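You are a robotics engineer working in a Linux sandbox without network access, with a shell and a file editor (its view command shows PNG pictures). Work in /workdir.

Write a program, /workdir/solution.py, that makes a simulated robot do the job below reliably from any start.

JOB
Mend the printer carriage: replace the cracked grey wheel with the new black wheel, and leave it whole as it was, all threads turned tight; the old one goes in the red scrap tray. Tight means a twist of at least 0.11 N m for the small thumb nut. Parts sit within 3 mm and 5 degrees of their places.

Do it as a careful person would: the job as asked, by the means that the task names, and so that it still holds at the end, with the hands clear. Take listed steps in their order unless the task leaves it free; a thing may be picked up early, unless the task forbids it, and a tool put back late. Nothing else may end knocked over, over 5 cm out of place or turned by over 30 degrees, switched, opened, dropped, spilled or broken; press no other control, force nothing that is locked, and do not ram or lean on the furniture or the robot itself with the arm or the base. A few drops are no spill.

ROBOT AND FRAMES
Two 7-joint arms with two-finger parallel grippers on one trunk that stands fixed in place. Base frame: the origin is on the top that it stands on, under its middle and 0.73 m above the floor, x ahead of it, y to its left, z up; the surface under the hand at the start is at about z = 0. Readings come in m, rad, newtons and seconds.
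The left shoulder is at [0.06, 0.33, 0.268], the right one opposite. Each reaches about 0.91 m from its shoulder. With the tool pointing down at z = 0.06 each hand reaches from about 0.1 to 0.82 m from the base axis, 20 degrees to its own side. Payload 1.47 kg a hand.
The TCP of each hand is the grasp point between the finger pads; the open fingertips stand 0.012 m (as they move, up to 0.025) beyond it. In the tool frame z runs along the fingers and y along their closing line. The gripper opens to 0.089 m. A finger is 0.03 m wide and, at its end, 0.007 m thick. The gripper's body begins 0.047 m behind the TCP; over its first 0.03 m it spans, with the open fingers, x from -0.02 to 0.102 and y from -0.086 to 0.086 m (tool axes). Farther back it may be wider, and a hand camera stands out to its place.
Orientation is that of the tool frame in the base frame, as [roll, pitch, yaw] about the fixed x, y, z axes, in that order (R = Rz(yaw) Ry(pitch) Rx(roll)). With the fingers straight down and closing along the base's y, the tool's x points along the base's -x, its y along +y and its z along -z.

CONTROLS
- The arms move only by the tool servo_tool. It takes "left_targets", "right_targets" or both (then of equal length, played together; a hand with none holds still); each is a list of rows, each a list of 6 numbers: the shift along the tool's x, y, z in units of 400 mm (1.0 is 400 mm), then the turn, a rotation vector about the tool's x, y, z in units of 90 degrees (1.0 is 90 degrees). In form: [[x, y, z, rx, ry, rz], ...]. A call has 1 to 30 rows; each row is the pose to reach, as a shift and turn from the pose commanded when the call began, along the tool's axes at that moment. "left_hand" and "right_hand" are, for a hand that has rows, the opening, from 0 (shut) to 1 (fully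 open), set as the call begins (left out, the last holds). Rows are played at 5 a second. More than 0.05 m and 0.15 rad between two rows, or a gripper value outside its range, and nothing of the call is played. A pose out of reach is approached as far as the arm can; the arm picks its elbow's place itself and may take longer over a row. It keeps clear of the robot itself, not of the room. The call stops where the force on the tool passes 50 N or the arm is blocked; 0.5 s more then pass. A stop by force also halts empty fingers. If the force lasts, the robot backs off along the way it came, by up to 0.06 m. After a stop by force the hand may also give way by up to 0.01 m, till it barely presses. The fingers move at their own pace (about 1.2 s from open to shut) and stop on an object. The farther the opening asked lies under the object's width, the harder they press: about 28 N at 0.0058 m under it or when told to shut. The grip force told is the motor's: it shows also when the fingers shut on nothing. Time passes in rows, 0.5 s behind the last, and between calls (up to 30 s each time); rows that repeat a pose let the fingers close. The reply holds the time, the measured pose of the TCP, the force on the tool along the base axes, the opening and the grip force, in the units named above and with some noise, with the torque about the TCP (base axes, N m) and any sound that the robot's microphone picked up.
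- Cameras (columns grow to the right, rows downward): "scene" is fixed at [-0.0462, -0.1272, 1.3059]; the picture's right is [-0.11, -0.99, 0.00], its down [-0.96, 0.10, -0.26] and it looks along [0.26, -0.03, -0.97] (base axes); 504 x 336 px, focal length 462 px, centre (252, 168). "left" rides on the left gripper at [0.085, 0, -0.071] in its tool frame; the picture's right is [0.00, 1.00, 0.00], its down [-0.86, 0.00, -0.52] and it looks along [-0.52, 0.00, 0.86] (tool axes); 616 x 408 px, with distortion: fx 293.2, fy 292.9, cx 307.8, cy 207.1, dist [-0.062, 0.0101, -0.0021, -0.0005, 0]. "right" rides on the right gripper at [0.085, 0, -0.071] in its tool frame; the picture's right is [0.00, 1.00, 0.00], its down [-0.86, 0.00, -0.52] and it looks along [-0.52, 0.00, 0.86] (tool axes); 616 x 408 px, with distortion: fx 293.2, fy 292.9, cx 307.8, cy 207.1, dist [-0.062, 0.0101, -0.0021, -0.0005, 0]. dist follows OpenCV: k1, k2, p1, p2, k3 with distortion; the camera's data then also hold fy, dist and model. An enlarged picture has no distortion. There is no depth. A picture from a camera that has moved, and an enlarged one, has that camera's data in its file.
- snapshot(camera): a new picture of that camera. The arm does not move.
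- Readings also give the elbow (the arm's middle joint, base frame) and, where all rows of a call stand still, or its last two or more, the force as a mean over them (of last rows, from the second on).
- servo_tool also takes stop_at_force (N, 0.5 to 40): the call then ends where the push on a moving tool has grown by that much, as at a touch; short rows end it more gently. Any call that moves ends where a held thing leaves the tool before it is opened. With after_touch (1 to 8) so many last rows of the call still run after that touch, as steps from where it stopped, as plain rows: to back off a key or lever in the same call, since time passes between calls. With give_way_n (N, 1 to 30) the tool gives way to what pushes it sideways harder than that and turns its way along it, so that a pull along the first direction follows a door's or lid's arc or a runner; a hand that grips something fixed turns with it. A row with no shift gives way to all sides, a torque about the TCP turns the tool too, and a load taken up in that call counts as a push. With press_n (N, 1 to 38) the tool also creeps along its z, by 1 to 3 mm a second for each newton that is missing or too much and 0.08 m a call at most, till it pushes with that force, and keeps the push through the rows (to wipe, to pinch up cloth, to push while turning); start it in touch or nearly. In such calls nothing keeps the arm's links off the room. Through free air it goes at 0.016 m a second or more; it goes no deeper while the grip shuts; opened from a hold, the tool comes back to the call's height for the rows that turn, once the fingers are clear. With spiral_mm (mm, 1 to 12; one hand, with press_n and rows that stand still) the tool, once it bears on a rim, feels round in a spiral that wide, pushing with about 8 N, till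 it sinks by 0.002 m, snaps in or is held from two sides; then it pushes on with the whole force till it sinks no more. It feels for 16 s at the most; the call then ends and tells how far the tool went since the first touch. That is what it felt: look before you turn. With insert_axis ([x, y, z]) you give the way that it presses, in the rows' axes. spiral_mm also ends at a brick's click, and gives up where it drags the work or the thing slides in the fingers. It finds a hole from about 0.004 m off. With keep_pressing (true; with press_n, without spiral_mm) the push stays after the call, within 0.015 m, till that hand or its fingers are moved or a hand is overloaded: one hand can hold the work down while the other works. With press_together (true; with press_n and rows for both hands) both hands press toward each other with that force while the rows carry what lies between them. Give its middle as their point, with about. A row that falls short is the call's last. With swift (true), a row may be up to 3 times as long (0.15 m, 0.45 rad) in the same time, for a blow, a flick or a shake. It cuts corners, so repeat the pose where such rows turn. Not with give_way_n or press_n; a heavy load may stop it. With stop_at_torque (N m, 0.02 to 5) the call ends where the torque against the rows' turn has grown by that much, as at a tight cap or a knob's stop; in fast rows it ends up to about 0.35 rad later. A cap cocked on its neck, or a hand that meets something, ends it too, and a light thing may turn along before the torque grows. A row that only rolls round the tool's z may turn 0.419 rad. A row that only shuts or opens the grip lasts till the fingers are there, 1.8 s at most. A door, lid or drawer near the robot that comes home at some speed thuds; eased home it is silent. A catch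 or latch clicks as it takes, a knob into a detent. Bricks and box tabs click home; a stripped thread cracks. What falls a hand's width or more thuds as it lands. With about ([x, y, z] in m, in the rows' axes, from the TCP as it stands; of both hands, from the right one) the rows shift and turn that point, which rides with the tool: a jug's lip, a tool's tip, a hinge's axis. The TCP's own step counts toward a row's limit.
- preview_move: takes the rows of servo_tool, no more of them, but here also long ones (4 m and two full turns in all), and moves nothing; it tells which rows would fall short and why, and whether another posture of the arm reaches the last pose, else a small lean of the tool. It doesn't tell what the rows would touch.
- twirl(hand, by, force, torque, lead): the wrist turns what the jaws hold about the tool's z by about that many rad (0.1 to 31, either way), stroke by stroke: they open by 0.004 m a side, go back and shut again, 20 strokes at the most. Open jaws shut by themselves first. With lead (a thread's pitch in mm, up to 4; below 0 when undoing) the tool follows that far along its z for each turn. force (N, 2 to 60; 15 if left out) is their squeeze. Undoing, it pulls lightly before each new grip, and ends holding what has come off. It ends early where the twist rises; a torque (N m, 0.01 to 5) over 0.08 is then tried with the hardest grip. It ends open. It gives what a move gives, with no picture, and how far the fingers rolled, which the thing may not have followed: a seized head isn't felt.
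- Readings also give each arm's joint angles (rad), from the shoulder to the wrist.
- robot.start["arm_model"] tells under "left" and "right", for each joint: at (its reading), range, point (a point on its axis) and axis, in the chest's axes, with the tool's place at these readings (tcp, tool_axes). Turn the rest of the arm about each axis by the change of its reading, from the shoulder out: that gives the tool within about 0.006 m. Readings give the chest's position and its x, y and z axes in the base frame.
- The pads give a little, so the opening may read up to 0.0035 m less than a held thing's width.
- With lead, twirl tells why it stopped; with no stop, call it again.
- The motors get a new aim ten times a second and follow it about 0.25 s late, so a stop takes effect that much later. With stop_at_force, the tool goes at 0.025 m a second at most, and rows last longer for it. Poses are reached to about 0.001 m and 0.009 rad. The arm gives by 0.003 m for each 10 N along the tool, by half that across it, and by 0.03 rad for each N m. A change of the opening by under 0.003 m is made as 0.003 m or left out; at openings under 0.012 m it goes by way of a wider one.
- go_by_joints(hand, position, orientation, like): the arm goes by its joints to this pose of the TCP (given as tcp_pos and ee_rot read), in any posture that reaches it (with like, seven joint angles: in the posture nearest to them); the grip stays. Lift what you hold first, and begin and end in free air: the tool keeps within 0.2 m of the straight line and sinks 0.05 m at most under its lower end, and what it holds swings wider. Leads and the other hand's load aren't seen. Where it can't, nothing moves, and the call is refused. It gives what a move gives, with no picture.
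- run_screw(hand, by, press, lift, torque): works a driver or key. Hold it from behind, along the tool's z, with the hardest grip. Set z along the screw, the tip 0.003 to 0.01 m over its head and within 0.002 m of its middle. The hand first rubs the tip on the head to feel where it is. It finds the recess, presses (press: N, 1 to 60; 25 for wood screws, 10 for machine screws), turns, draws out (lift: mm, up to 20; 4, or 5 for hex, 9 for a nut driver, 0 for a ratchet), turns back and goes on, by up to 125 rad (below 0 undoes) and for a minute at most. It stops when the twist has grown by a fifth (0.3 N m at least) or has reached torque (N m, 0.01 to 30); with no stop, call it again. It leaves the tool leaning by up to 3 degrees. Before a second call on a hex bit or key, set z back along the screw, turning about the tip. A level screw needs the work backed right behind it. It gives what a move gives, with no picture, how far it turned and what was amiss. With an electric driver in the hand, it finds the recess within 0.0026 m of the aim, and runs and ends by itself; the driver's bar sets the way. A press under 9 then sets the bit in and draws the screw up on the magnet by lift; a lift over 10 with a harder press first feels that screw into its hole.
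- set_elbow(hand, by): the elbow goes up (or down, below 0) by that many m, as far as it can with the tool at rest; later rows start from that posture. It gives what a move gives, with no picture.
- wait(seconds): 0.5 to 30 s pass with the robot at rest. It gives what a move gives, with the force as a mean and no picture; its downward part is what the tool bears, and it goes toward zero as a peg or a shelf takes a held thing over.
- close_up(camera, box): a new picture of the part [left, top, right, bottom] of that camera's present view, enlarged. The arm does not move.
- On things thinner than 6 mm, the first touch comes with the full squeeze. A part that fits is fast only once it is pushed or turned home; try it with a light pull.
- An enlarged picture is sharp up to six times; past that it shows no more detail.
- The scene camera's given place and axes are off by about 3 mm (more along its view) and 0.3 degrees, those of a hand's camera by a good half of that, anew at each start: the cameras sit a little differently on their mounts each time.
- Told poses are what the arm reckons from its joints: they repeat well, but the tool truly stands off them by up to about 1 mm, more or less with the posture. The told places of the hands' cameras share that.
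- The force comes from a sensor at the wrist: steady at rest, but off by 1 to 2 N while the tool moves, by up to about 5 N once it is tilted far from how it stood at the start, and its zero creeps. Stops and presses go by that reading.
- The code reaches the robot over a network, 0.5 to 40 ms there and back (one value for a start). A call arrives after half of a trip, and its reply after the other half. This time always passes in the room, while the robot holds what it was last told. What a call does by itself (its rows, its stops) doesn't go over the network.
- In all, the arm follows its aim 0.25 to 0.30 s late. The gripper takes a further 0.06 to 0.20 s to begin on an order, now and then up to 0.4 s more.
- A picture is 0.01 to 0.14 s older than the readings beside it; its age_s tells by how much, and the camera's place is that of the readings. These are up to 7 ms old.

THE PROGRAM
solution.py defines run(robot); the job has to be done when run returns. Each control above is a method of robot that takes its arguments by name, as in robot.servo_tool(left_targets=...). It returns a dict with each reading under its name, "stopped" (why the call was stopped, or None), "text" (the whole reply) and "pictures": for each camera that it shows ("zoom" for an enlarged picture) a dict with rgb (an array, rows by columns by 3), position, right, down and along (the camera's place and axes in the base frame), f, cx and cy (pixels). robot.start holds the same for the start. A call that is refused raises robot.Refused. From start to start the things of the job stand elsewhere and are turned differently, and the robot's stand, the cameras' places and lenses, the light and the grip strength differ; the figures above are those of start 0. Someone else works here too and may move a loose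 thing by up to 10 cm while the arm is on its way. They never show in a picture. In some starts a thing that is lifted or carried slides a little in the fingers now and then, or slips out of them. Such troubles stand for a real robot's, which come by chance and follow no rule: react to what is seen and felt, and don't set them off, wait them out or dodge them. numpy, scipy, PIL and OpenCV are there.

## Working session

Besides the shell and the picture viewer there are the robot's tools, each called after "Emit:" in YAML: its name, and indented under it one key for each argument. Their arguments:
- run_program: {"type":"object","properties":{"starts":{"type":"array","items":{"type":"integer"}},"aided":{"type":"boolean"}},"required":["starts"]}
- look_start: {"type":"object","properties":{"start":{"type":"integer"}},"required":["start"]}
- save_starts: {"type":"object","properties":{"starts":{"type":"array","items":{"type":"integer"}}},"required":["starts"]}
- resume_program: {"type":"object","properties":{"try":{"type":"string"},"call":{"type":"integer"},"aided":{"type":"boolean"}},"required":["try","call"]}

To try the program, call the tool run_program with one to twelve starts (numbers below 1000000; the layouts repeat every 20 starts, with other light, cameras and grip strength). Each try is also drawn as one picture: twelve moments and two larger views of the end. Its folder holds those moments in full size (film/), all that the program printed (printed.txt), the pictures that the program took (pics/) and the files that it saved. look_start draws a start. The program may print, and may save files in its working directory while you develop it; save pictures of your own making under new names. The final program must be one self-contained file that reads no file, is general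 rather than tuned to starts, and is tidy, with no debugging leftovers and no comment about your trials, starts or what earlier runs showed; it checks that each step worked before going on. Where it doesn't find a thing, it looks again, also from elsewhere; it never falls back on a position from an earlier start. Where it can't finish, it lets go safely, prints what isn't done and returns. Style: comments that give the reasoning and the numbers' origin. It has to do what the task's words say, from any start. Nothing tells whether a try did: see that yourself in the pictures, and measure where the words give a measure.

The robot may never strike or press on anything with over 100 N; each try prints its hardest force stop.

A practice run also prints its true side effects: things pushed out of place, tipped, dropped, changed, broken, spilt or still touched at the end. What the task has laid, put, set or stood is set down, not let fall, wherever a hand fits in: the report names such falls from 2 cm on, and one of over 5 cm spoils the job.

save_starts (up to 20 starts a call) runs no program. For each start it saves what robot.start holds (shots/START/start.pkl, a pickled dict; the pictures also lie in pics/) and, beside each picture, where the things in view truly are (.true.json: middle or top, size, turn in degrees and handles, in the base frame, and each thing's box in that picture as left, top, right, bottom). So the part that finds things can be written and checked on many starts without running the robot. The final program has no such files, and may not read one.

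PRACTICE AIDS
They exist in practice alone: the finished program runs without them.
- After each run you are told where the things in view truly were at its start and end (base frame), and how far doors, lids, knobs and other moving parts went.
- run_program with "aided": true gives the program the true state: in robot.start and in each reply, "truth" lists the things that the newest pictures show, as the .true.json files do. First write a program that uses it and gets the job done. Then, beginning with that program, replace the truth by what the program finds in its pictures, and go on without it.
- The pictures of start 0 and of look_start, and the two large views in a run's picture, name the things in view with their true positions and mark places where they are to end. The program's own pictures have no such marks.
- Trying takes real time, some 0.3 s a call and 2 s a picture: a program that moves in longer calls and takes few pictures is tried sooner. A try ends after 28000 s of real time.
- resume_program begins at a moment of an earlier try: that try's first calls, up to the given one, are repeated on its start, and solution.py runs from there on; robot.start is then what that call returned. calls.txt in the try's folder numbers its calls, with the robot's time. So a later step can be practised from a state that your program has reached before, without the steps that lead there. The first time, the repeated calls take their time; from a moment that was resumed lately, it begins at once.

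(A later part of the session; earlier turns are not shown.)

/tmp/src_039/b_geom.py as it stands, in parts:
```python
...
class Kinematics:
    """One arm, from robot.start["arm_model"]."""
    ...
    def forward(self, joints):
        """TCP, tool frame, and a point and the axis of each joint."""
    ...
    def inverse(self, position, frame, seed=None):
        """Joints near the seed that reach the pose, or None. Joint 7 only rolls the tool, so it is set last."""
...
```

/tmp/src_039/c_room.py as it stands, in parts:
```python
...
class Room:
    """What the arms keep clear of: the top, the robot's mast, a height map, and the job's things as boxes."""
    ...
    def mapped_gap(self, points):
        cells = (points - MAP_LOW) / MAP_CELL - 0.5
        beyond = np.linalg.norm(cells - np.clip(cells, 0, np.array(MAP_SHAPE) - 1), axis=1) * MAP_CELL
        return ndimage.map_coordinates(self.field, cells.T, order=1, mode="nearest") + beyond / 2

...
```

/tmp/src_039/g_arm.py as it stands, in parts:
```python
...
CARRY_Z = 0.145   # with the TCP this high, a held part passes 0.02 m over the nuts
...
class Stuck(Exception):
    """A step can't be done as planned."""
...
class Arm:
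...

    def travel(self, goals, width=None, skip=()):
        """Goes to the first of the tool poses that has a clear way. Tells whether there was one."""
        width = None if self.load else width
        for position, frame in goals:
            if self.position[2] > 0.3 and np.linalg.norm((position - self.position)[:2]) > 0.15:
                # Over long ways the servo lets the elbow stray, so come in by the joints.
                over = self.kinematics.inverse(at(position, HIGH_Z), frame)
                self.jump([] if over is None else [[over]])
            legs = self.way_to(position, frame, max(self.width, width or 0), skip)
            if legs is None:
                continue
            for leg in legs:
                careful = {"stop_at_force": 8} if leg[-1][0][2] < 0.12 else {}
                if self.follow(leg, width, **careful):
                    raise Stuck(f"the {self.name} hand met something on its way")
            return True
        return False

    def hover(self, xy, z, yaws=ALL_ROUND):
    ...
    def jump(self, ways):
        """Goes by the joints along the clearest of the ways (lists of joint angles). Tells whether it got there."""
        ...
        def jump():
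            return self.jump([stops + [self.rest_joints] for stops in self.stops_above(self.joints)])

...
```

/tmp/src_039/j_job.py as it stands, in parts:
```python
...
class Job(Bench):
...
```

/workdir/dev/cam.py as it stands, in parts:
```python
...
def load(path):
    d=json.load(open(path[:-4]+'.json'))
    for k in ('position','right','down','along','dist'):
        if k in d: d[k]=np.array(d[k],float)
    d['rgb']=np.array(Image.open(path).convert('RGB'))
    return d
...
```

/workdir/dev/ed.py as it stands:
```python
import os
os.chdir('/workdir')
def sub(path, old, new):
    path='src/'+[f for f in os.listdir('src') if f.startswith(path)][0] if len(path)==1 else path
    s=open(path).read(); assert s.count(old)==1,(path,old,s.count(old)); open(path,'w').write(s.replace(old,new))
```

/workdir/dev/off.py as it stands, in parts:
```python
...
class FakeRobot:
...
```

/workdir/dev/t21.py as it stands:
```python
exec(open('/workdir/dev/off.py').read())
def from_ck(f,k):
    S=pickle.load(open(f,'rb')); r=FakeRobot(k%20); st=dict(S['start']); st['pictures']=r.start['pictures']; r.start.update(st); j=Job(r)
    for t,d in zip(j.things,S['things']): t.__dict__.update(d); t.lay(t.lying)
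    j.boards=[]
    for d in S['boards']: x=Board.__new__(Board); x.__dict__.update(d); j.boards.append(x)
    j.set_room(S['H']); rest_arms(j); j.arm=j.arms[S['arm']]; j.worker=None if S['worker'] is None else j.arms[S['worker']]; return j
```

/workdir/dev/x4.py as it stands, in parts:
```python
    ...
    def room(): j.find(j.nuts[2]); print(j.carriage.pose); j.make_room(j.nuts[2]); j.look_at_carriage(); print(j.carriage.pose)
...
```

```bash
cd /workdir && python - <<'E'
exec(open('/workdir/dev/ed.py').read())
sub('g','''    def travel(self, goals, width=None, skip=()):
        """Goes to the first of the tool poses that has a clear way. Tells whether there was one."""
        width = None if self.load else width
''','''    def straighten(self):
        """Puts a strayed elbow back on top if something tall stands by the shoulder, whose housing sweeps 0.14 m round.

        The tool has to be in free air. Steps of 0.4 rad keep it within 0.01 m of its place.
        """
        (position, frame), shoulder = self.aim, self.kinematics.points[1]
        if position[2] < CARRY_Z - 0.005 or abs(self.joints[2]) < 0.4 or self.room.mapped_gap(shoulder[None])[0] > 0.14:
            return
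        upright = self.kinematics.inverse(position, frame)
        if upright is None or abs(upright[6]) > 2.95 or abs(upright[6] - self.joints[6]) > 2.0:
            return  # the wrist lacks the roll for it
        seeds = np.linspace(self.joints, upright, int(np.abs(upright - self.joints).max() / 0.4) + 2)[1:]
        way = [self.kinematics.inverse(position, frame, seed) for seed in seeds]
        if all(joints is not None for joints in way):
            self.jump([way])

    def travel(self, goals, width=None, skip=()):
        """Goes to the first of the tool poses that has a clear way. Tells whether there was one."""
        width = None if self.load else width
        self.straighten()
''')
sub('g','''                    raise Stuck(f"the {self.name} hand met something on its way")
            return True
''','''                    raise Stuck(f"the {self.name} hand met something on its way")
                self.straighten()
            return True
''')
E
sed -n '/def aimed/,/def snapshot/p' src/g_arm.py | head -22; grep -n "\.travel(" src/*.py | cut -c1-170
cat > /tmp/t7.py <<'E'
exec(open('/workdir/dev/t21.py').read())
import re
# which arms count as hemmed in, from the saved maps of earlier runs
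out={}
for d in sorted(glob.glob('/workdir/runs/03[3456]_*')+glob.glob('/workdir/runs/040_*')):
    cks=sorted(glob.glob(d+'/ck*.pkl'),key=lambda f:int(re.findall(r'ck(\d+)',f)[0]))
    if len(cks)<2: continue
    S=pickle.load(open(cks[-1],'rb')); room=Room(S['H'],[]); k=int(d.split('start')[1])
    g=[room.mapped_gap(Kinematics(S['start'],h).points[1][None])[0] for h in('left','right')]
    out.setdefault(k%20,[]).append(g)
print(Kinematics(S['start'],'right').points[:2])
for k in sorted(out): print(k,np.min(out[k],0).round(3),np.max(out[k],0).round(3),end=' | ')
print()
j=Job(FakeRobot(2)); K=j.arms[1].kinematics
dev=[];n=0;skip=0
for run in('040_start242','040_start222','040_start262'):
  for l in open(f'/workdir/runs/{run}/log.txt'):
    m=re.match(r'(\d+) (\d+) \d+\|\s*# (\w+) r .* P ([-\d.,]+) .*\|J (.*)',l)
    if not m: continue
    q=np.array([float(x) for x in m[5].split(',')]); p,F=K.forward(q)[:2]
    if p[2]<0.14 or abs(q[2])<0.4: continue
    u=K.inverse(p,F)
    if u is None or abs(u[6])>2.95 or abs(u[6]-q[6])>2: skip+=1; continue
    way=[K.inverse(p,F,s) for s in np.linspace(q,u,int(np.abs(u-q).max()/0.4)+2)[1:]]
    d=[K.forward(a+(b-a)*k)[0]-p for a,b in zip([q]+way,way) for k in(0.25,.5,.75)]
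    dev.append((np.linalg.norm(d,axis=1).max(),np.min(d,0)[2],len(way),max(np.abs(b-a).max() for a,b in zip([q]+way,way)),u[0],u[2]))
print(len(dev),'skipped',skip,'max',np.max(dev,0),'min',np.min(dev,0))
E
python /tmp/t7.py
```

```text
    def aimed(self, position, frame, stopped):
        """Keeps track of the commanded pose.

        The joints move in steps, which scatter the tool by 0.3 mm round its aim; making up for each reading would
        double that. So a reading only pulls the reckoned aim a little, unless it is far off or the call was stopped.
        """
        shift, turn = self.position - position, Rotation.from_matrix(self.frame @ frame.T).as_rotvec()
        share = 1.0 if stopped or np.linalg.norm(shift) > 0.0015 or np.linalg.norm(turn) > 0.02 else 0.3
        self.aim = position + share * shift, rot(share * turn) @ frame

    # ---- camera

    def view(self, picture, past_load):
        hiders = list(hand_shape(round(self.width, 3))[0][:6])
        if not past_load:  # of the hand, only the fingers come between the camera and its load, and they are 0.012 m thick
            hiders = [((-0.016, y, -0.03), (0.016, y + 0.012, 0.025)) for y in (self.width / 2, -self.width / 2 - 0.012)]
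        elif self.load:
            origin, axes = self.grasp
            for corners in (origin + self.load.corners() @ axes.T).reshape(-1, 8, 3):
                hiders.append((corners.min(0) - 0.002, corners.max(0) + 0.002))
        return View(picture, self.position, self.frame, hiders).mounted(self.mount_error)

src/g_arm.py:283:        return self.travel(goals(), FULL_OPEN)
src/g_arm.py:330:        return any(self.travel([(position, frame)]) and jump() for position in aside)
src/i_bench.py:130:        arm.travel([(at(self.on_stud(part, 0), arm.position[2]), arm.aim[1])])
src/i_bench.py:288:                if arm.travel(self.vantages(thing, position, frame), width):
src/i_bench.py:309:        if not arm.travel([(behind, frame)], skip=[thing]):
src/i_bench.py:327:            if arm.travel([(at(middle, z + up) - beside * f[:, 0], f) for up in (0, 0.05) for f in frames], FULL_OPEN):
src/j_job.py:162:        if not arm.travel(itertools.islice(goals(), 60)):
[[ 0.06  -0.33   0.268]
 [ 0.06  -0.33   0.268]]
0 [0.239 0.206] [0.239 0.314] | 1 [0.235 0.205] [0.239 0.314] | 2 [0.339 0.09 ] [0.339 0.1  ] | 3 [0.22  0.339] [0.22 0.34] | 4 [0.239 0.311] [0.239 0.318] | 5 [0.22  0.339] [0.22  0.339] | 6 [0.235 0.311] [0.235 0.314] | 7 [0.22  0.266] [0.22  0.266] | 8 [0.206 0.339] [0.206 0.339] | 9 [0.255 0.205] [0.255 0.206] | 10 [0.206 0.335] [0.206 0.335] | 11 [0.235 0.21 ] [0.239 0.311] | 12 [0.219 0.339] [0.219 0.339] | 13 [0.206 0.339] [0.206 0.339] | 14 [0.22  0.339] [0.22  0.339] | 15 [0.216 0.302] [0.216 0.302] | 16 [0.24  0.205] [0.247 0.211] | 17 [0.206 0.339] [0.206 0.339] | 18 [0.22  0.339] [0.22  0.341] | 19 [0.222 0.339] [0.222 0.339] | 
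139 skipped 3 max [0.312 0.001 6.    1.741 1.014 0.004] min [ 0.    -0.007  1.     0.205  0.34  -0.004]
```

```bash
cd /workdir; ls src dev; cat dev/build.sh; cat src/g_arm.py
```

```text
dev:
build.sh
cam.py
ck.sh
dbg.py
dr.py
e1.py
e10.py
e11.py
e2.py
e20.py
e3.py
e4.py
e5.py
e6.py
e7.py
e8.py
e9.py
ed.py
kin0.py
lg.py
lib.py
mont.py
nr.py
off.py
ov.py
ov2.py
sl.py
st.py
t1.py
t10.py
t11.py
t12.py
t13.py
t14.py
t15.py
t16.py
t17.py
t18.py
t19.py
t2.py
t20.py
t21.py
t22.py
t23.py
t24.py
t25.py
t26.py
t27.py
t28.py
t29.py
t3.py
t30.py
t31.py
t32.py
t4.py
t40.py
t41.py
t42.py
t43.py
t44.py
t5.py
t6.py
t7.py
t8.py
t9.py
truthroom.py
wi.py
wj.py
wk.py
x1.py
x2.py
x3.py
x4.py
x5.py
x_ins.py
x_survey.py
xlib.py

src:
a_head.py
b_geom.py
c_room.py
d_parts.py
e_survey.py
f_fit.py
g_arm.py
h_plan.py
i_bench.py
j_job.py
#!/bin/bash
# build.sh [final | TRIES 'STEPS lambda' extra.py]
cd /workdir; cat src/*.py > solution.py
if [ "$1" != final ]; then
 printf '\nTRIES=%s\nSTEPS=%s\n' "${1:-6}" "${2:-lambda s:s}" >> solution.py; cat dev/dbg.py >> solution.py
 [ -n "$3" ] && cat "$3" >> solution.py
fi
python -c "import ast;ast.parse(open('/workdir/solution.py').read())" && wc -l solution.py

# ----------------------------------------------------------------------------
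# An arm with its hand and camera
# ----------------------------------------------------------------------------

ROLL_LIMIT = 2.8  # joint 7 ends at 3.05 rad, and the arm swings its elbow before it gets there
LEAST_GAP = 0.004
SQUEEZE = 0.006   # an opening this far under a thing's width gives the full 28 N
CARRY_Z = 0.145   # with the TCP this high, a held part passes 0.02 m over the nuts
HIGH_Z = 0.36     # and from here, a move by the joints that sinks 0.05 m still clears the leaflets
OPEN_MIDDLE = np.array([0.31, 0.0, 0.0])  # halfway between the robot and the leaflets, and between the arms


class Stuck(Exception):
    """A step can't be done as planned."""


class Cramped(Stuck):
    """A hand has no room for a move. Nothing was touched, but the same move would fail again."""


class Arm:
    def __init__(self, robot, name, readings):
        self.robot, self.name, self.readings = robot, name, readings  # both arms share the readings
        self.kinematics = Kinematics(robot.start, name)
        self.side = 1 if name == "left" else -1
        self.rest_joints = self.kinematics.inverse(at((0.33, 0.49 * self.side), HIGH_Z), tool_frame(self.side * np.pi / 2))
        self.other = self.room = None
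        self.load = self.grasp = None  # the thing it holds, and that thing's origin and axes in the tool frame
        self.span = 0.0                # how wide that thing is between the jaws
        self.barred = []               # tool poses that seemed clear, but to which there was no way
        self.mount_error, self.table_z, self.calibrated = np.zeros(6), 0.0, False
        self.lens = View(robot.start["pictures"][name], self.position, self.frame, ())
        self.aim = self.position, self.frame  # the commanded pose, which rows count from

    position = property(lambda self: np.array(self.readings[self.name + "_tcp_pos"], float))
    frame = property(lambda self: Rotation.from_euler("xyz", self.readings[self.name + "_ee_rot"]).as_matrix())
    joints = property(lambda self: np.array(self.readings[self.name + "_joint angles"], float))
    width = property(lambda self: float(self.readings[self.name + "_width"]))
    doubt = property(lambda self: 0.0 if self.calibrated else MOUNT_DOUBT)

    def call(self, control, **arguments):
        try:
            reply = getattr(self.robot, control)(**arguments)
        except self.robot.Refused as refusal:
            raise Stuck(f"the robot refused a move: {refusal}") from None
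        self.readings.update(reply)
        return reply

    def aimed(self, position, frame, stopped):
        """Keeps track of the commanded pose.

        The joints move in steps, which scatter the tool by 0.3 mm round its aim; making up for each reading would
        double that. So a reading only pulls the reckoned aim a little, unless it is far off or the call was stopped.
        """
        shift, turn = self.position - position, Rotation.from_matrix(self.frame @ frame.T).as_rotvec()
        share = 1.0 if stopped or np.linalg.norm(shift) > 0.0015 or np.linalg.norm(turn) > 0.02 else 0.3
        self.aim = position + share * shift, rot(share * turn) @ frame

    # ---- camera

    def view(self, picture, past_load):
        hiders = list(hand_shape(round(self.width, 3))[0][:6])
        if not past_load:  # of the hand, only the fingers come between the camera and its load, and they are 0.012 m thick
            hiders = [((-0.016, y, -0.03), (0.016, y + 0.012, 0.025)) for y in (self.width / 2, -self.width / 2 - 0.012)]
        elif self.load:
            origin, axes = self.grasp
            for corners in (origin + self.load.corners() @ axes.T).reshape(-1, 8, 3):
                hiders.append((corners.min(0) - 0.002, corners.max(0) + 0.002))
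        return View(picture, self.position, self.frame, hiders).mounted(self.mount_error)

    def snapshot(self):
        return self.view(self.call("snapshot", camera=self.name)["pictures"][self.name], True)

    def close_up(self, model, pose, margin, past_load=True):
        """An enlarged picture of where a model's outline should be, and `margin` m round it."""
        lens, local = self.lens, (placed(pose, model.outline[:, 0]) - self.position) @ self.frame
        points = lens.position + local @ lens.frame.T
        pixels, size = lens.project(points), np.array([lens.width, lens.height])
        pad = margin * lens.focal[0] / np.linalg.norm(points - lens.origin, axis=1).min()
        # Past six times the picture gets no sharper.
        half = size / 2 * np.clip(((np.ptp(pixels, axis=0) + 2 * pad) / size).max(), 1 / 6, 1)
        middle = np.clip((pixels.min(0) + pixels.max(0)) / 2, half, size - half)
        box = [int(round(edge)) for edge in (*(middle - half), *(middle + half))]
        return self.view(self.call("close_up", camera=self.name, box=box)["pictures"]["zoom"], past_load)

    # ---- plain moves

    def rows(self, steps, width=None, **options):
        """Plays rows of (shift in m, turn in rad), in the tool's axes. Tells whether the call was stopped."""
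        options[self.name + "_targets"] = (np.array(steps, float) / ([0.4] * 3 + [np.pi / 2] * 3)).tolist()
        if width is not None:
            options[self.name + "_hand"] = float(np.clip(width / FULL_OPEN, 0, 1))
        stopped, (position, frame) = bool(self.call("servo_tool", **options)["stopped"]), self.aim
        if np.any(steps):
            self.aimed(position + frame @ steps[-1][:3], frame @ rot(steps[-1][3:]), stopped)
        # A held thing keeps the jaws within 0.0035 m of its width; empty jaws go on to the opening asked.
        if self.load and self.width < self.span - 0.0045:
            thing, self.load = self.load, None
            thing.last_seen = self.position[:2]
            raise Stuck(f"the {thing.name} slipped out of the fingers")
        return stopped

    def grip(self, width):
        self.rows([np.zeros(6)], width)

    def bearing(self):
        """The upward force on the tool, as a mean at rest."""
        self.rows([np.zeros(6)] * 3)
        return self.readings.get(self.name + "_mean force", self.readings[self.name + "_wrist_force"])[2]

    def follow(self, poses, width=None, **options):
        """Plays poses as rows, twenty to a call so that no call turns the tool by half a turn."""
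        for first in range(0, len(poses), 20):
            position, frame = self.aim
            steps = [np.r_[(p - position) @ frame, Rotation.from_matrix(frame.T @ f).as_rotvec()]
                     for p, f in poses[first:first + 20]]
            if self.rows(steps, width, **options):
                return True
        return False

    def move(self, position, frame=None, width=None, step=0.03, **options):
        """A short straight move that has to go through."""
        frame = self.aim[1] if frame is None else frame
        if self.follow(line(*self.aim, position, frame, step), width, **options):
            raise Stuck(f"the {self.name} hand met something")

    def shift(self, by, **options):
        self.move(self.aim[0] + by, **options)

    def settle(self, position, frame, width=None, **options):
        """Goes to a pose, and again if it is off by more than the joints' steps account for."""
        for _ in range(3):
            self.move(position, frame, width, **options)
            off, turn = np.linalg.norm(self.position - position), np.abs(self.frame - frame).max()
            if off < 0.0008 and turn < 0.009:
                return
        if off > 0.003 or turn > 0.05:  # to keep clear of itself, the robot stops short without calling it a stop
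            self.barred.append((position, frame))
            raise Cramped(f"the {self.name} hand falls short of its aim")

    def feel_down(self, depth, force=4.0):
        """Goes down till it touches, and tells whether it did. At 6 mm a second, the late stop adds about 5 N."""
        here, frame = self.aim
        return self.follow(line(here, frame, here - depth * UP, frame, 0.0012), stop_at_force=force)

    def feel_in(self):
        """Works the load onto a stud that it bears on, from up to 0.003 m off. Tells how low the load got."""
        self.rows([np.zeros(6)] * 3, press_n=8, spiral_mm=3)
        height, self.aim = self.load_pose()[2], (self.position, self.frame)
        self.shift(0.0003 * max(self.bearing(), 0) * UP)  # the arm gives that much for each newton that it still pushes with
        return height

    def roll(self, angle, width=None, sink=0.0, lead=0.0, step=0.4, **options):
        """Sets the jaws, gives them 0.6 s, and rolls; the tool goes down by `sink` first, and then by `lead` a rad."""
        angles = np.linspace(0, angle, int(np.ceil(abs(angle) / step)) + 1)[1:]
        waiting = [np.zeros(6)] * (0 if width is None else 3) + [[0, 0, sink, 0, 0, 0]] * (sink != 0)
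        return self.rows(waiting + [[0, 0, sink + lead * a, 0, 0, a] for a in angles], width, **options)

    def twirl(self, by, force, torque):
        """Turns the nut between the jaws by one short stroke, with the hardest grip if it is stiff."""
        reply = self.call("twirl", hand=self.name, by=by, force=force, torque=torque, lead=float(np.copysign(1000 * PITCH, by)))
        self.aim = self.position, self.frame
        return reply["text"]

    def load_pose(self, grasp=None):
        origin, axes = grasp or self.grasp
        axes = self.frame @ axes
        lean = swing(UP, axes[:, 2])
        return np.r_[self.position + self.frame @ origin, lean[:2], yaw_of(rot(lean).T @ axes)]

    def carry(self, thing, pose):
        """Notes that the hand holds a thing, and how."""
        self.load, self.grasp = thing, grasp_of(pose, self.position, self.frame)
        thing.pose = thing.foot = None

    # ---- moves that are checked against the room

    def stance(self, joints=None, width=None):
        return Stance(self.kinematics, self.joints if joints is None else joints, self.width if width is None else width)

    def gap(self, joints, other, width=None, skip=()):
        stance = self.stance(joints, width)
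        return min(self.room.gap(stance, skip), stance.gap_to_arm(other))

    def clear_poses(self, poses, width, skip=(), rise=0.045):
        """The tool poses that are clear, also up to `rise` farther back, with the other arm at rest; roomy and near ones first."""
        found, other = [], self.other.stance(self.other.rest_joints)
        for position, frame in poses:
            if any(np.linalg.norm(position - p) < 0.02 and frame[:, 2] @ f[:, 2] > np.cos(0.12) for p, f in self.barred):
                continue
            joints, gap = None, 0.02
            for back in np.linspace(0, rise, int(np.ceil(rise / 0.045)) + 1):
                joints = self.kinematics.inverse(position - back * frame[:, 2], frame, joints)
                gap = -1 if joints is None or abs(joints[6]) > ROLL_LIMIT else min(gap, self.gap(joints, other, width, skip))
                if gap < LEAST_GAP:
                    break
            else:
                found.append((gap - 0.001 * abs(joints[6] - self.joints[6]) - 0.0005 * abs(joints[6]), (position, frame)))
        return [pose for _, pose in sorted(found, key=lambda item: -item[0])]

    def path_gap(self, poses, joints, other, width, skip=()):
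        least = np.inf
        for position, frame in poses:
            ahead = self.kinematics.inverse(position, frame, joints)
            if ahead is None or abs(ahead[6] - joints[6]) > 1.0 or abs(ahead[6]) > max(3.0, abs(joints[6]) + 0.02):
                return -1.0
            joints, least = ahead, min(least, self.gap(ahead, other, width, skip))
            if least < 0:
                break
        return least

    def way_to(self, position, frame, width, skip):
        """Up, across and down: at the lowest level that keeps 0.012 m clear, else the clearest way, else None."""
        (here, facing), other, best = self.aim, self.other.stance(), (0.001, None)
        goal = self.kinematics.inverse(position, frame, self.joints)
        if goal is None or self.gap(goal, other, width, skip) < 0.001:
            return None
        # A way that begins or ends in a tight spot can't be asked to be any clearer than that.
        enough = min(0.012, *(self.gap(joints, other, width, skip) - 0.001 for joints in (self.joints, goal)))
        far = np.linalg.norm((position - here)[:2]) > 0.02
        low = max(here[2], position[2], CARRY_Z if far else 0.0)
        levels = [low] + [z for z in (0.2, 0.26, 0.34) if z > low + 0.01]
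        # A detour leads round the mast and the arm's own column; a slant leads out from under a shoulder.
        kinds = (False, 0.0), (True, 0.0), (False, 0.04), (False, 0.09)
        for (detour, slant), level, long_way in itertools.product(kinds, levels, (False, True)):
            top, to_top = (at(end + slant * toward_middle(end), level) for end in (here, position))
            stops = [(here, facing), (top, facing), (to_top, frame), (position, frame)]
            if detour:
                stops.insert(2, (at((OPEN_MIDDLE[0], (here[1] + position[1]) / 2), level), facing))
            legs = [line(*a, *b, 0.035, long_way and b[1] is not a[1]) for a, b in zip(stops, stops[1:])
                    if np.linalg.norm(a[0] - b[0]) > 0.002 or a[1] is not b[1]]
            gap = self.path_gap(sum(legs, []), self.joints, other, width, skip)
            if gap > best[0]:
                best = (gap, legs)
                if gap >= enough:
                    break
        return best[1]

    def straighten(self):
        """Puts a strayed elbow back on top if something tall stands by the shoulder, whose housing sweeps 0.14 m round.

        The tool has to be in free air. Steps of 0.4 rad keep it within 0.01 m of its place.
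        """
        (position, frame), shoulder = self.aim, self.kinematics.points[1]
        if position[2] < CARRY_Z - 0.005 or abs(self.joints[2]) < 0.4 or self.room.mapped_gap(shoulder[None])[0] > 0.14:
            return
        upright = self.kinematics.inverse(position, frame)
        if upright is None or abs(upright[6]) > 2.95 or abs(upright[6] - self.joints[6]) > 2.0:
            return  # the wrist lacks the roll for it
        seeds = np.linspace(self.joints, upright, int(np.abs(upright - self.joints).max() / 0.4) + 2)[1:]
        way = [self.kinematics.inverse(position, frame, seed) for seed in seeds]
        if all(joints is not None for joints in way):
            self.jump([way])

    def travel(self, goals, width=None, skip=()):
        """Goes to the first of the tool poses that has a clear way. Tells whether there was one."""
        width = None if self.load else width
        self.straighten()
        for position, frame in goals:
            if self.position[2] > 0.3 and np.linalg.norm((position - self.position)[:2]) > 0.15:
                # Over long ways the servo lets the elbow stray, so come in by the joints.
                over = self.kinematics.inverse(at(position, HIGH_Z), frame)
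                self.jump([] if over is None else [[over]])
            legs = self.way_to(position, frame, max(self.width, width or 0), skip)
            if legs is None:
                continue
            for leg in legs:
                careful = {"stop_at_force": 8} if leg[-1][0][2] < 0.12 else {}
                if self.follow(leg, width, **careful):
                    raise Stuck(f"the {self.name} hand met something on its way")
                self.straighten()
            return True
        return False

    def hover(self, xy, z, yaws=ALL_ROUND):
        """Goes where its camera looks down on a place: right over it if there is room, else beside it or higher."""
        def goals():
            for level, beside in itertools.product((z, (z + HIGH_Z) / 2, HIGH_Z), (0.0, 0.08, -0.05)):
                poses = [(at(xy, level) - beside * frame[:, 0], frame) for frame in map(tool_frame, yaws)]
                yield from self.clear_poses(poses, FULL_OPEN, rise=0.0)[:2]

        return self.travel(goals(), FULL_OPEN)

    def jump(self, ways):
        """Goes by the joints along the clearest of the ways (lists of joint angles). Tells whether it got there."""
        other = self.other.stance()
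        now = self.gap(self.joints, other)

        def clearance(way):
            gaps = np.array([self.gap(a + (b - a) * k, other) for a, b in zip([self.joints, *way], way)
                             for k in np.linspace(0, 1, int(np.abs(b - a).max() / 0.08) + 2)[1:]])
            # The elbow may have strayed close to the mast; a way out of there only has to get no tighter.
            leaving = np.logical_and.accumulate((now - 0.001 < gaps) & (gaps < 0.002))
            return gaps[min(leaving.sum(), len(gaps) - 1):].min()

        gaps = [min(clearance(way), 0.03) for way in ways]
        if max(gaps, default=0) < 0.002:
            return False
        for joints in ways[int(np.argmax(gaps))]:
            position, frame = self.kinematics.forward(joints)[:2]
            try:
                stopped = self.call("go_by_joints", hand=self.name, position=position.tolist(), like=joints.tolist(),
                                    orientation=Rotation.from_matrix(frame).as_euler("xyz").tolist())["stopped"]
            except Stuck:  # close to the other arm, the robot's own planner may find no way
                return False
            self.aimed(position, frame, stopped)
            if stopped:
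                raise Stuck(f"the {self.name} arm met something on its way")
        return True

    def stops_above(self, joints):
        """Lists of postures that may lie between a low posture and the rest posture."""
        position, frame = self.kinematics.forward(joints)[:2]
        lifted = [self.kinematics.inverse(at(position, z) - back * frame[:, 2], frame, joints)
                  for z in (0.2, 0.33) for back in (0.0, 0.06) if z > position[2]]
        lifted = [[j] for j in lifted if j is not None and abs(j[6] - joints[6]) < 1.0]
        middle = self.kinematics.inverse(at((0.33, 0.2 * self.side), HIGH_Z + 0.05), tool_frame(self.side * np.pi / 2))
        return lifted + [[]] + [stops + [middle] for stops in lifted + [[]]]

    def rest(self):
        """Goes to its own side, high up: by the joints, if need be after a first leg by rows. Tells whether it is there."""
        def jump():
            return self.jump([stops + [self.rest_joints] for stops in self.stops_above(self.joints)])

        if np.abs(self.joints - self.rest_joints).max() < 0.15 or jump():
            return True
        here, frame = self.aim
        aside = [at(here + k * (self.kinematics.forward(self.rest_joints)[0] - here), z) for k in (0.6, 0.3, 0) for z in (0.29, 0.22)]
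        return any(self.travel([(position, frame)]) and jump() for position in aside)


def toward_middle(position):
    """The level direction to the open middle; it fades within 0.1 m of there."""
    way = OPEN_MIDDLE - at(position, 0)
    return way / max(np.linalg.norm(way), 0.1)


def swing(a, b):
    """The shortest turn from one direction to another."""
    axis = np.cross(a, b)
    return axis * np.arctan2(np.linalg.norm(axis), a @ b) / max(np.linalg.norm(axis), 1e-9)


def line(position, frame, to_position, to_frame, step, long_way=False):
    """Poses along a straight move, `step` m and 0.13 rad apart at most; `long_way` rolls the other way round."""
    lean = swing(frame[:, 2], to_frame[:, 2])
    roll = yaw_of((rot(lean) @ frame).T @ to_frame)
    if long_way:
        roll -= np.copysign(2 * np.pi, roll)
    count = max(np.linalg.norm(to_position - position) / step, np.hypot(np.linalg.norm(lean), roll) / 0.13, 1)
    return [(position + (to_position - position) * k, rot(lean * k) @ frame @ rot_z(roll * k))
            for k in np.linspace(0, 1, int(np.ceil(count)) + 1)[1:]]
```

```bash
cd /workdir; cat /tmp/t7.py; diff -r /tmp/src_039 src
```

```text
exec(open('/workdir/dev/t21.py').read())
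import re
# which arms count as hemmed in, from the saved maps of earlier runs
out={}
for d in sorted(glob.glob('/workdir/runs/03[3456]_*')+glob.glob('/workdir/runs/040_*')):
    cks=sorted(glob.glob(d+'/ck*.pkl'),key=lambda f:int(re.findall(r'ck(\d+)',f)[0]))
    if len(cks)<2: continue
    S=pickle.load(open(cks[-1],'rb')); room=Room(S['H'],[]); k=int(d.split('start')[1])
    g=[room.mapped_gap(Kinematics(S['start'],h).points[1][None])[0] for h in('left','right')]
    out.setdefault(k%20,[]).append(g)
print(Kinematics(S['start'],'right').points[:2])
for k in sorted(out): print(k,np.min(out[k],0).round(3),np.max(out[k],0).round(3),end=' | ')
print()
j=Job(FakeRobot(2)); K=j.arms[1].kinematics
dev=[];n=0;skip=0
for run in('040_start242','040_start222','040_start262'):
  for l in open(f'/workdir/runs/{run}/log.txt'):
    m=re.match(r'(\d+) (\d+) \d+\|\s*# (\w+) r .* P ([-\d.,]+) .*\|J (.*)',l)
    if not m: continue
    q=np.array([float(x) for x in m[5].split(',')]); p,F=K.forward(q)[:2]
    if p[2]<0.14 or abs(q[2])<0.4: continue
    u=K.inverse(p,F)
    if u is None or abs(u[6])>2.95 or abs(u[6]-q[6])>2: skip+=1; continue
    way=[K.inverse(p,F,s) for s in np.linspace(q,u,int(np.abs(u-q).max()/0.4)+2)[1:]]
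    d=[K.forward(a+(b-a)*k)[0]-p for a,b in zip([q]+way,way) for k in(0.25,.5,.75)]
    dev.append((np.linalg.norm(d,axis=1).max(),np.min(d,0)[2],len(way),max(np.abs(b-a).max() for a,b in zip([q]+way,way)),u[0],u[2]))
print(len(dev),'skipped',skip,'max',np.max(dev,0),'min',np.min(dev,0))
diff -r /tmp/src_039/d_parts.py src/d_parts.py
83c83,86
<         """The usual one, and those across it: a disc on its side by its faces, the plate by an end of its bar."""
---
>         """The usual one, and those across it: the plate by an end of its bar, a disc on its side by its faces.
> 
>         A disc that has rolled against something may lie aslant to it; then the jaws take it aslant, too.
>         """
85c88,89
<             return [self.usual_pinch, (self.usual_pinch[0], np.ptp(self.corners()[:, 1]), np.pi / 2)]
---
>             return [(self.usual_pinch[0], np.ptp(self.corners() @ rot_z(turn)[:, 0]), turn)
>                     for turn in np.radians([0, 90, 20, -20, 70, -70, 45, -45])]
diff -r /tmp/src_039/e_survey.py src/e_survey.py
61a62
>         """Only what lies behind the sheet's plane counts: a part that has rolled against its foot must still show."""
64,65c65
<         height = self.height(crossing[..., :2])
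<         return (height > 0) & (crossing[..., 2] < eye[2]) & ((before * behind < 0) | (self.height(points[..., :2]) > 0))
---
>         return (self.height(crossing[..., :2]) > 0) & (crossing[..., 2] < eye[2]) & (before * behind < 0)
diff -r /tmp/src_039/g_arm.py src/g_arm.py
239a240,255
>     def straighten(self):
>         """Puts a strayed elbow back on top if something tall stands by the shoulder, whose housing sweeps 0.14 m round.
> 
>         The tool has to be in free air. Steps of 0.4 rad keep it within 0.01 m of its place.
>         """
>         (position, frame), shoulder = self.aim, self.kinematics.points[1]
>         if position[2] < CARRY_Z - 0.005 or abs(self.joints[2]) < 0.4 or self.room.mapped_gap(shoulder[None])[0] > 0.14:
>             return
>         upright = self.kinematics.inverse(position, frame)
>         if upright is None or abs(upright[6]) > 2.95 or abs(upright[6] - self.joints[6]) > 2.0:
>             return  # the wrist lacks the roll for it
>         seeds = np.linspace(self.joints, upright, int(np.abs(upright - self.joints).max() / 0.4) + 2)[1:]
>         way = [self.kinematics.inverse(position, frame, seed) for seed in seeds]
>         if all(joints is not None for joints in way):
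>             self.jump([way])
> 
242a259
>         self.straighten()
254a272
>                 self.straighten()
diff -r /tmp/src_039/i_bench.py src/i_bench.py
6a7
> SURE = 0.7  # any round thing of a disc's size fits its rim, which is about half of the outline
60a62
>         self.lookalikes = {}  # for each kind of disc, the places of other things that have its colour and size
167a170,173
>     def doubtful(self, thing, pose):
>         """Whether a place is that of a look-alike. A tall one seems to stand up to 0.025 m off, by the way it is seen."""
>         return any(np.linalg.norm((pose - other)[:2]) < 0.025 for other in self.lookalikes.get(thing.kind, []))
> 
174a181
>         enough = SURE if self.doubtful(thing, pose) else SEEN
183c190
<             if support > SEEN and (again or thing.lying != "on its side"):
---
>             if support > enough and (again or thing.lying != "on its side"):
186c193
<             if support > SEEN:
---
>             if support > enough:
198a206
>         places.sort(key=lambda pose: self.doubtful(thing, pose))
228a237,240
>         if not self.lookalikes and not self.missing():  # all parts are accounted for, so what else looks like one is none
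>             self.lookalikes = {kind: [pose for _, pose in likely_places(kind, views, self.boards)
>                                       if self.room.mapped_gap(at(pose, 0.005)[None])[0] < 0]
>                                for kind in (self.nuts[0].kind, self.old.kind, self.new.kind)}
```

```bash
cd /workdir; grep -n "class Kinematics" -A75 src/*.py | cut -d- -f3- | head -110
```

```text
src/b_geom.py:82:class Kinematics:
    """One arm, from robot.start["arm_model"]."""

    def __init__(self, start, name):
        model, chest = start["arm_model"][name], np.array(start["chest position"])
        self.zero = np.array(model["at"])
        self.limits = np.array(model["range"])
        self.points = np.array(model["point"]) + chest
        self.axes = np.array(model["axis"]) / np.linalg.norm(model["axis"], axis=1)[:, None]
        self.tcp = np.array(model["tcp"]) + chest
        self.frame = np.array(model["tool_axes"]).T
        self.foot = self.points[0, :2]
        self.sense = np.sign(self.axes[0, 2])  # the left arm's joints 1, 3, 5 and 7 count the other way round
        self.roll_sense = np.sign(self.axes[6] @ self.frame[:, 2])

    def forward(self, joints):
        """TCP, tool frame, and a point and the axis of each joint."""
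        turns = rot(self.axes * (np.asarray(joints) - self.zero)[:, None])
        frame, shift, points, axes = np.eye(3), np.zeros(3), [], []
        for turn, point, axis in zip(turns, self.points, self.axes):
            points.append(frame @ point + shift)
            axes.append(frame @ axis)
            shift = shift + frame @ (point - turn @ point)
            frame = frame @ turn
        return frame @ self.tcp + shift, frame @ self.frame, np.array(points), np.array(axes)

    def upright(self, position):
        """A first guess with the elbow up and the arm's plane through the position."""
        reach = position[:2] - self.foot
        return np.array([self.sense * np.arctan2(reach[1], reach[0]), -0.1, 0.0, 2.0, 0.0, 1.3, 0.0])

    def inverse(self, position, frame, seed=None):
        """Joints near the seed that reach the pose, or None. Joint 7 only rolls the tool, so it is set last."""
        joints = np.array(self.upright(position) if seed is None else seed, float)
        low, high = self.limits.T + [[0.06], [-0.06]]
        for _ in range(40):
            tcp, now, points, axes = self.forward(joints)
            lever = 0.3  # m that weigh as much as 1 rad
            error = np.r_[position - tcp, lever * np.cross(now[:, 2], frame[:, 2])]
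            if np.abs(error).max() < 2e-4 and now[:, 2] @ frame[:, 2] > 0:
                roll = np.arctan2(np.cross(now[:, 0], frame[:, 0]) @ axes[6], now[:, 0] @ frame[:, 0])
                joints[6] = wrap(joints[6] + roll)
                return joints
            across = axes - np.outer(axes @ now[:, 2], now[:, 2])
            jacobian = np.vstack([np.cross(axes, tcp - points).T, lever * across.T])[:, :6]
            step = jacobian.T @ np.linalg.solve(jacobian @ jacobian.T + 1e-4 * np.eye(6), error)
            joints[:6] = np.clip(joints[:6] + step / max(1.0, np.abs(step).max() / 0.4), low[:6], high[:6])
        return None
```

```bash
cd /workdir; cat > /tmp/t8.py <<'E'
exec(open('/workdir/dev/t21.py').read())
import re
np.set_printoptions(precision=2,suppress=True,linewidth=160)
j=Job(FakeRobot(2)); K=j.arms[1].kinematics
n=0
for run in('040_start242','040_start222','040_start262'):
  for l in open(f'/workdir/runs/{run}/log.txt'):
    m=re.match(r'(\d+) (\d+) \d+\|\s*# (\w+) r .* P ([-\d.,]+) .*\|J (.*)',l)
    if not m: continue
    q=np.array([float(x) for x in m[5].split(',')]); p,F=K.forward(q)[:2]
    if p[2]<0.14 or abs(q[2])<0.4: continue
    u=K.inverse(p,F)
    if u is None or abs(u[6])>2.95 or abs(u[6]-q[6])>2: continue
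    way=[K.inverse(p,F,s) for s in np.linspace(q,u,int(np.abs(u-q).max()/0.4)+2)[1:]]
    d=[K.forward(a+(b-a)*k)[0]-p for a,b in zip([q]+way,way) for k in(0.25,.5,.75)]
    dv=np.linalg.norm(d,axis=1).max()
    if dv>0.012:
        n+=1
        if n<4: print(run,m[1],p,dv); print(np.array([q]+way))
print(n)
E
python /tmp/t8.py
```

```text
040_start242 280 [ 0.5  -0.03  0.17] 0.14409686560630366
[[-1.46 -0.83  1.72  1.81  0.86  1.31  0.91]
 [-1.49 -0.73  1.81  1.82  0.76  1.24  0.97]
 [-1.6  -0.53  2.02  1.85  0.53  1.12  1.11]
 [-0.32  0.49  1.06  1.85 -0.47  1.09  1.79]
 [-0.02  0.33  0.67  1.87 -0.23  1.03  1.63]
 [ 0.31  0.28  0.31  1.87 -0.09  1.01  1.53]
 [ 0.59  0.27 -0.    1.87  0.01  1.01  1.47]]
040_start242 281 [ 0.55 -0.01  0.17] 0.24824628727708947
[[-1.64 -0.99  1.74  1.58  0.98  1.43  1.66]
 [-1.66 -0.91  1.82  1.59  0.89  1.37  1.7 ]
 [-1.75 -0.73  2.04  1.61  0.67  1.24  1.81]
 [-0.17  0.64  0.96  1.62 -0.55  1.18  2.56]
 [ 0.02  0.52  0.68  1.64 -0.36  1.12  2.45]
 [ 0.33  0.45  0.3   1.65 -0.15  1.08  2.31]
 [ 0.58  0.43  0.    1.65 -0.    1.07  2.22]]
040_start242 283 [ 0.55 -0.04  0.17] 0.2087624844189549
[[-1.61 -0.96  1.71  1.66  0.97  1.4   1.58]
 [-1.63 -0.86  1.8   1.67  0.87  1.33  1.63]
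 [-1.72 -0.66  2.03  1.7   0.64  1.19  1.75]
 [-0.25  0.58  0.99  1.71 -0.53  1.14  2.5 ]
 [-0.03  0.45  0.68  1.72 -0.32  1.07  2.37]
 [ 0.28  0.38  0.3   1.73 -0.13  1.04  2.24]
 [ 0.54  0.37  0.    1.73  0.    1.04  2.16]]
11
```

```bash
cd /workdir; cat > /tmp/e.py <<'E'
exec(open('/workdir/dev/ed.py').read())
sub('g','''        if all(joints is not None for joints in way):
            self.jump([way])
''','''        # Far out, the elbow can't come up with the tool at rest; that shows as a leap between two of the postures.
        if all(joints is not None for joints in way) and np.abs(np.diff([self.joints, *way], axis=0)).max() < 0.55:
            self.jump([way])
''')
E
python /tmp/e.py
cat > /tmp/t8.py <<'E'
exec(open('/workdir/dev/t21.py').read())
import re
np.set_printoptions(precision=3,suppress=True,linewidth=160)
j=Job(FakeRobot(2)); K=j.arms[1].kinematics
dev=[];sk=0
for run in('040_start242','040_start222','040_start262'):
  for l in open(f'/workdir/runs/{run}/log.txt'):
    m=re.match(r'(\d+) (\d+) \d+\|\s*# (\w+) r .* P ([-\d.,]+) .*\|J (.*)',l)
    if not m: continue
    q=np.array([float(x) for x in m[5].split(',')]); p,F=K.forward(q)[:2]
    if p[2]<0.14 or abs(q[2])<0.4: continue
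    u=K.inverse(p,F)
    if u is None or abs(u[6])>2.95 or abs(u[6]-q[6])>2: continue
    way=[K.inverse(p,F,s) for s in np.linspace(q,u,int(np.abs(u-q).max()/0.4)+2)[1:]]
    if np.abs(np.diff([q,*way],axis=0)).max()>=0.55: sk+=1; continue
    d=[K.forward(a+(b-a)*k)[0]-p for a,b in zip([q]+way,way) for k in(0.25,.5,.75)]
    dev.append((np.linalg.norm(d,axis=1).max(),np.min(d,0)[2],len(way)))
print(len(dev),sk,np.max(dev,0),np.min(dev,0))
E
python /tmp/t8.py
grep -n "leant" runs/040_start242/log.txt | cut -c1-260 | head; sed -n '/^27[0-9] /p;/^28[0-5] /p' runs/040_start242/log.txt | cut -c1-230
```

```text
128 11 [0.006 0.001 4.   ] [ 0.    -0.006  1.   ]
487:273 520 1627|    # se r force=8 n=3 P 359.9,-100.8,62.7 97 F 0.3,-0.6,-0.5 T 0.0 w 0.022 the right upper arm leant on something, up to 10 N |J -1.00,-0.16,1.68,2.57,0.30,0.58,-1.26
494:275 522 1630|   # se r force=6 n=2 P 360.1,-100.3,30.8 97 F 0.4,-0.7,-0.5 T 0.01 w 0.022 the right upper arm leant on something, up to 8 N |J -1.31,-0.27,2.04,2.57,0.53,0.50,-1.43
270 512 1615|     # se r n=3 P 515.9,-61.2,121.7 -158 F -0.2,-0.1,-0.6 T 0.0 w 0.022  |J -0.39,0.57,1.05,1.92,-0.59,1.00,-2.58
271 512 1616|     # se r n=1 P 515.9,-61.3,145.3 -158 F 0.5,-0.4,-0.1 T 0.0 w 0.022  |J -0.42,0.55,1.10,1.90,-0.57,1.05,-2.60
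271 512 1616|  > park 
271 512 1616|   ~ travel right .
272 517 1622|    # se r n=15 P 360.2,-99.8,145.3 97 F 0.0,0.0,-0.5 T 0.01 w 0.022  |J -0.49,-0.41,1.11,2.48,0.48,0.92,-1.41
273 520 1627|    # se r force=8 n=3 P 359.9,-100.8,62.7 97 F 0.3,-0.6,-0.5 T 0.0 w 0.022 the right upper arm leant on something, up to 10 N |J -1.00,-0.16,1.68,2.57,0.30,0.58,-1.26
273 520 1627|    !! LEAFLET [0.377, -0.276, 0.133] 178.0 [-1.   -0.16  1.68  2.57  0.3   0.58 -1.26]
273 520 1627|    ~ True
273 520 1627|   > see_in_hand 
274 520 1628|    @ clos r he 545,-32,44/178 wh 396,-46,5/87 wh 572,-65,59/178 wh 517,-63,59/178 pl 545,-42,70/178 nu 420,16,7/33 nu 499,-133,7/10 nu 361,-102,42/-37 GW 546,-21,59/178 tr 272,4,4/-1 tr 272,4,12/-1
274 520 1628|    fit 359.8,-100.9,35.4 -104.9 d 0.1,-0.3,0.7,-7.1,4.3,0.0 s 0.99
274 520 1628|    = True
275 522 1630|   # se r force=6 n=2 P 360.1,-100.3,30.8 97 F 0.4,-0.7,-0.5 T 0.01 w 0.022 the right upper arm leant on something, up to 8 N |J -1.31,-0.27,2.04,2.57,0.53,0.50,-1.43
275 522 1631|   !! LEAFLET [0.384, -0.292, 0.133] -179.0 [-1.31 -0.27  2.04  2.57  0.53  0.5  -1.43]
275 522 1631|   > lower  0.0040 0.0000
276 524 1633|    # se r force=4.0 n=14 P 360.1,-100.5,27.4 97 F 0.6,-0.6,-0.3 T 0.01 w 0.022 stopped in row 5 (right hand): the force on the tool changed by as much as was asked; the commanded pose now lies on the row's line, as f
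277 525 1634|    # se r hand=0.382 n=1 P 360.1,-100.5,27.3 97 F 0.5,-0.6,-0.2 T 0.01 w 0.034  |J -1.34,-0.28,2.06,2.57,0.55,0.50,-1.44
278 526 1635|    # se r n=2 P 359.9,-100.6,67.1 97 F 0.0,-0.7,-0.4 T 0.0 w 0.034  |J -0.88,-0.15,1.56,2.57,0.27,0.58,-1.24
278 526 1635| > take_off  back plate
278 526 1635|  > lift_off  back plate
278 526 1635|   > find  back plate
278 526 1635|   > approach  carriage . 0.0290
278 526 1635|    ~ travel right <4> 0.0290
279 528 1637|     # se r hand=0.326 n=3 P 359.5,-100.6,170.5 97 F 0.3,-0.3,-0.4 T 0.0 w 0.0292  |J -0.43,-0.46,1.02,2.44,0.47,1.00,-1.42
280 532 1640|     # se r hand=0.326 n=20 P 504.8,-32.1,169.5 -50 F 0.3,-0.4,-0.3 T 0.0 w 0.0292  |J -1.46,-0.83,1.72,1.81,0.86,1.31,0.91
280 532 1640|     !! LEAFLET [0.385, -0.3, 0.133] -177.0 [-1.46 -0.83  1.72  1.81  0.86  1.31  0.91]
281 534 1642|     # se r hand=0.326 n=6 P 547.6,-11.7,169.1 -94 F 0.2,-0.5,0.0 T 0.0 w 0.0292  |J -1.64,-0.99,1.74,1.58,0.98,1.43,1.66
281 534 1642|     !! LEAFLET [0.385, -0.307, 0.133] -175.0 [-1.64 -0.99  1.74  1.58  0.98  1.43  1.66]
281 534 1642|     ~ True
281 534 1642|    > see  carriage [ 0.5469 -0.0204 -0.0001  0.      0.      3.0672]
282 534 1643|     @ clos r he 545,-32,44/178 wh 396,-46,5/87 wh 572,-65,59/178 wh 517,-63,59/178 pl 545,-42,70/178 nu 420,16,7/33 nu 499,-133,7/10 nu 361,-102,7/-37 GW 546,-21,59/178 tr 272,4,4/-1 tr 272,4,12/-1
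282 534 1643|     fit 544.8,-19.4,-0.1 177.9 d -2.2,1.0,0.0,0.0,0.0,37.9 s 0.81
282 534 1643|    = ([ 0.5442 -0.0354  0.0919], <yaw -92 z [ 0.  0. -1.]>)
282 534 1643|   > come_down  [ 0.5442 -0.0354  0.0919] <yaw -92 z [ 0.  0. -1.]> carriage 0.0450
282 534 1643|    ~ travel right <1>
283 536 1644|     # se r n=1 P 544.0,-35.4,169.9 -92 F 0.3,-0.6,0.1 T 0.0 w 0.0292  |J -1.61,-0.96,1.71,1.66,0.97,1.40,1.58
284 536 1645|     # se r n=1 P 545.0,-36.0,137.6 -92 F 0.2,-0.8,-0.4 T 0.0 w 0.0292  |J -1.61,-1.00,1.75,1.70,1.01,1.35,1.56
284 536 1645|     ~ True
285 539 1647|    # se r force=8 n=2 P 543.7,-35.2,96.2 -92 F 0.2,-0.6,-0.1 T 0.01 w 0.0292  |J -1.62,-1.04,1.81,1.73,1.07,1.28,1.53
```

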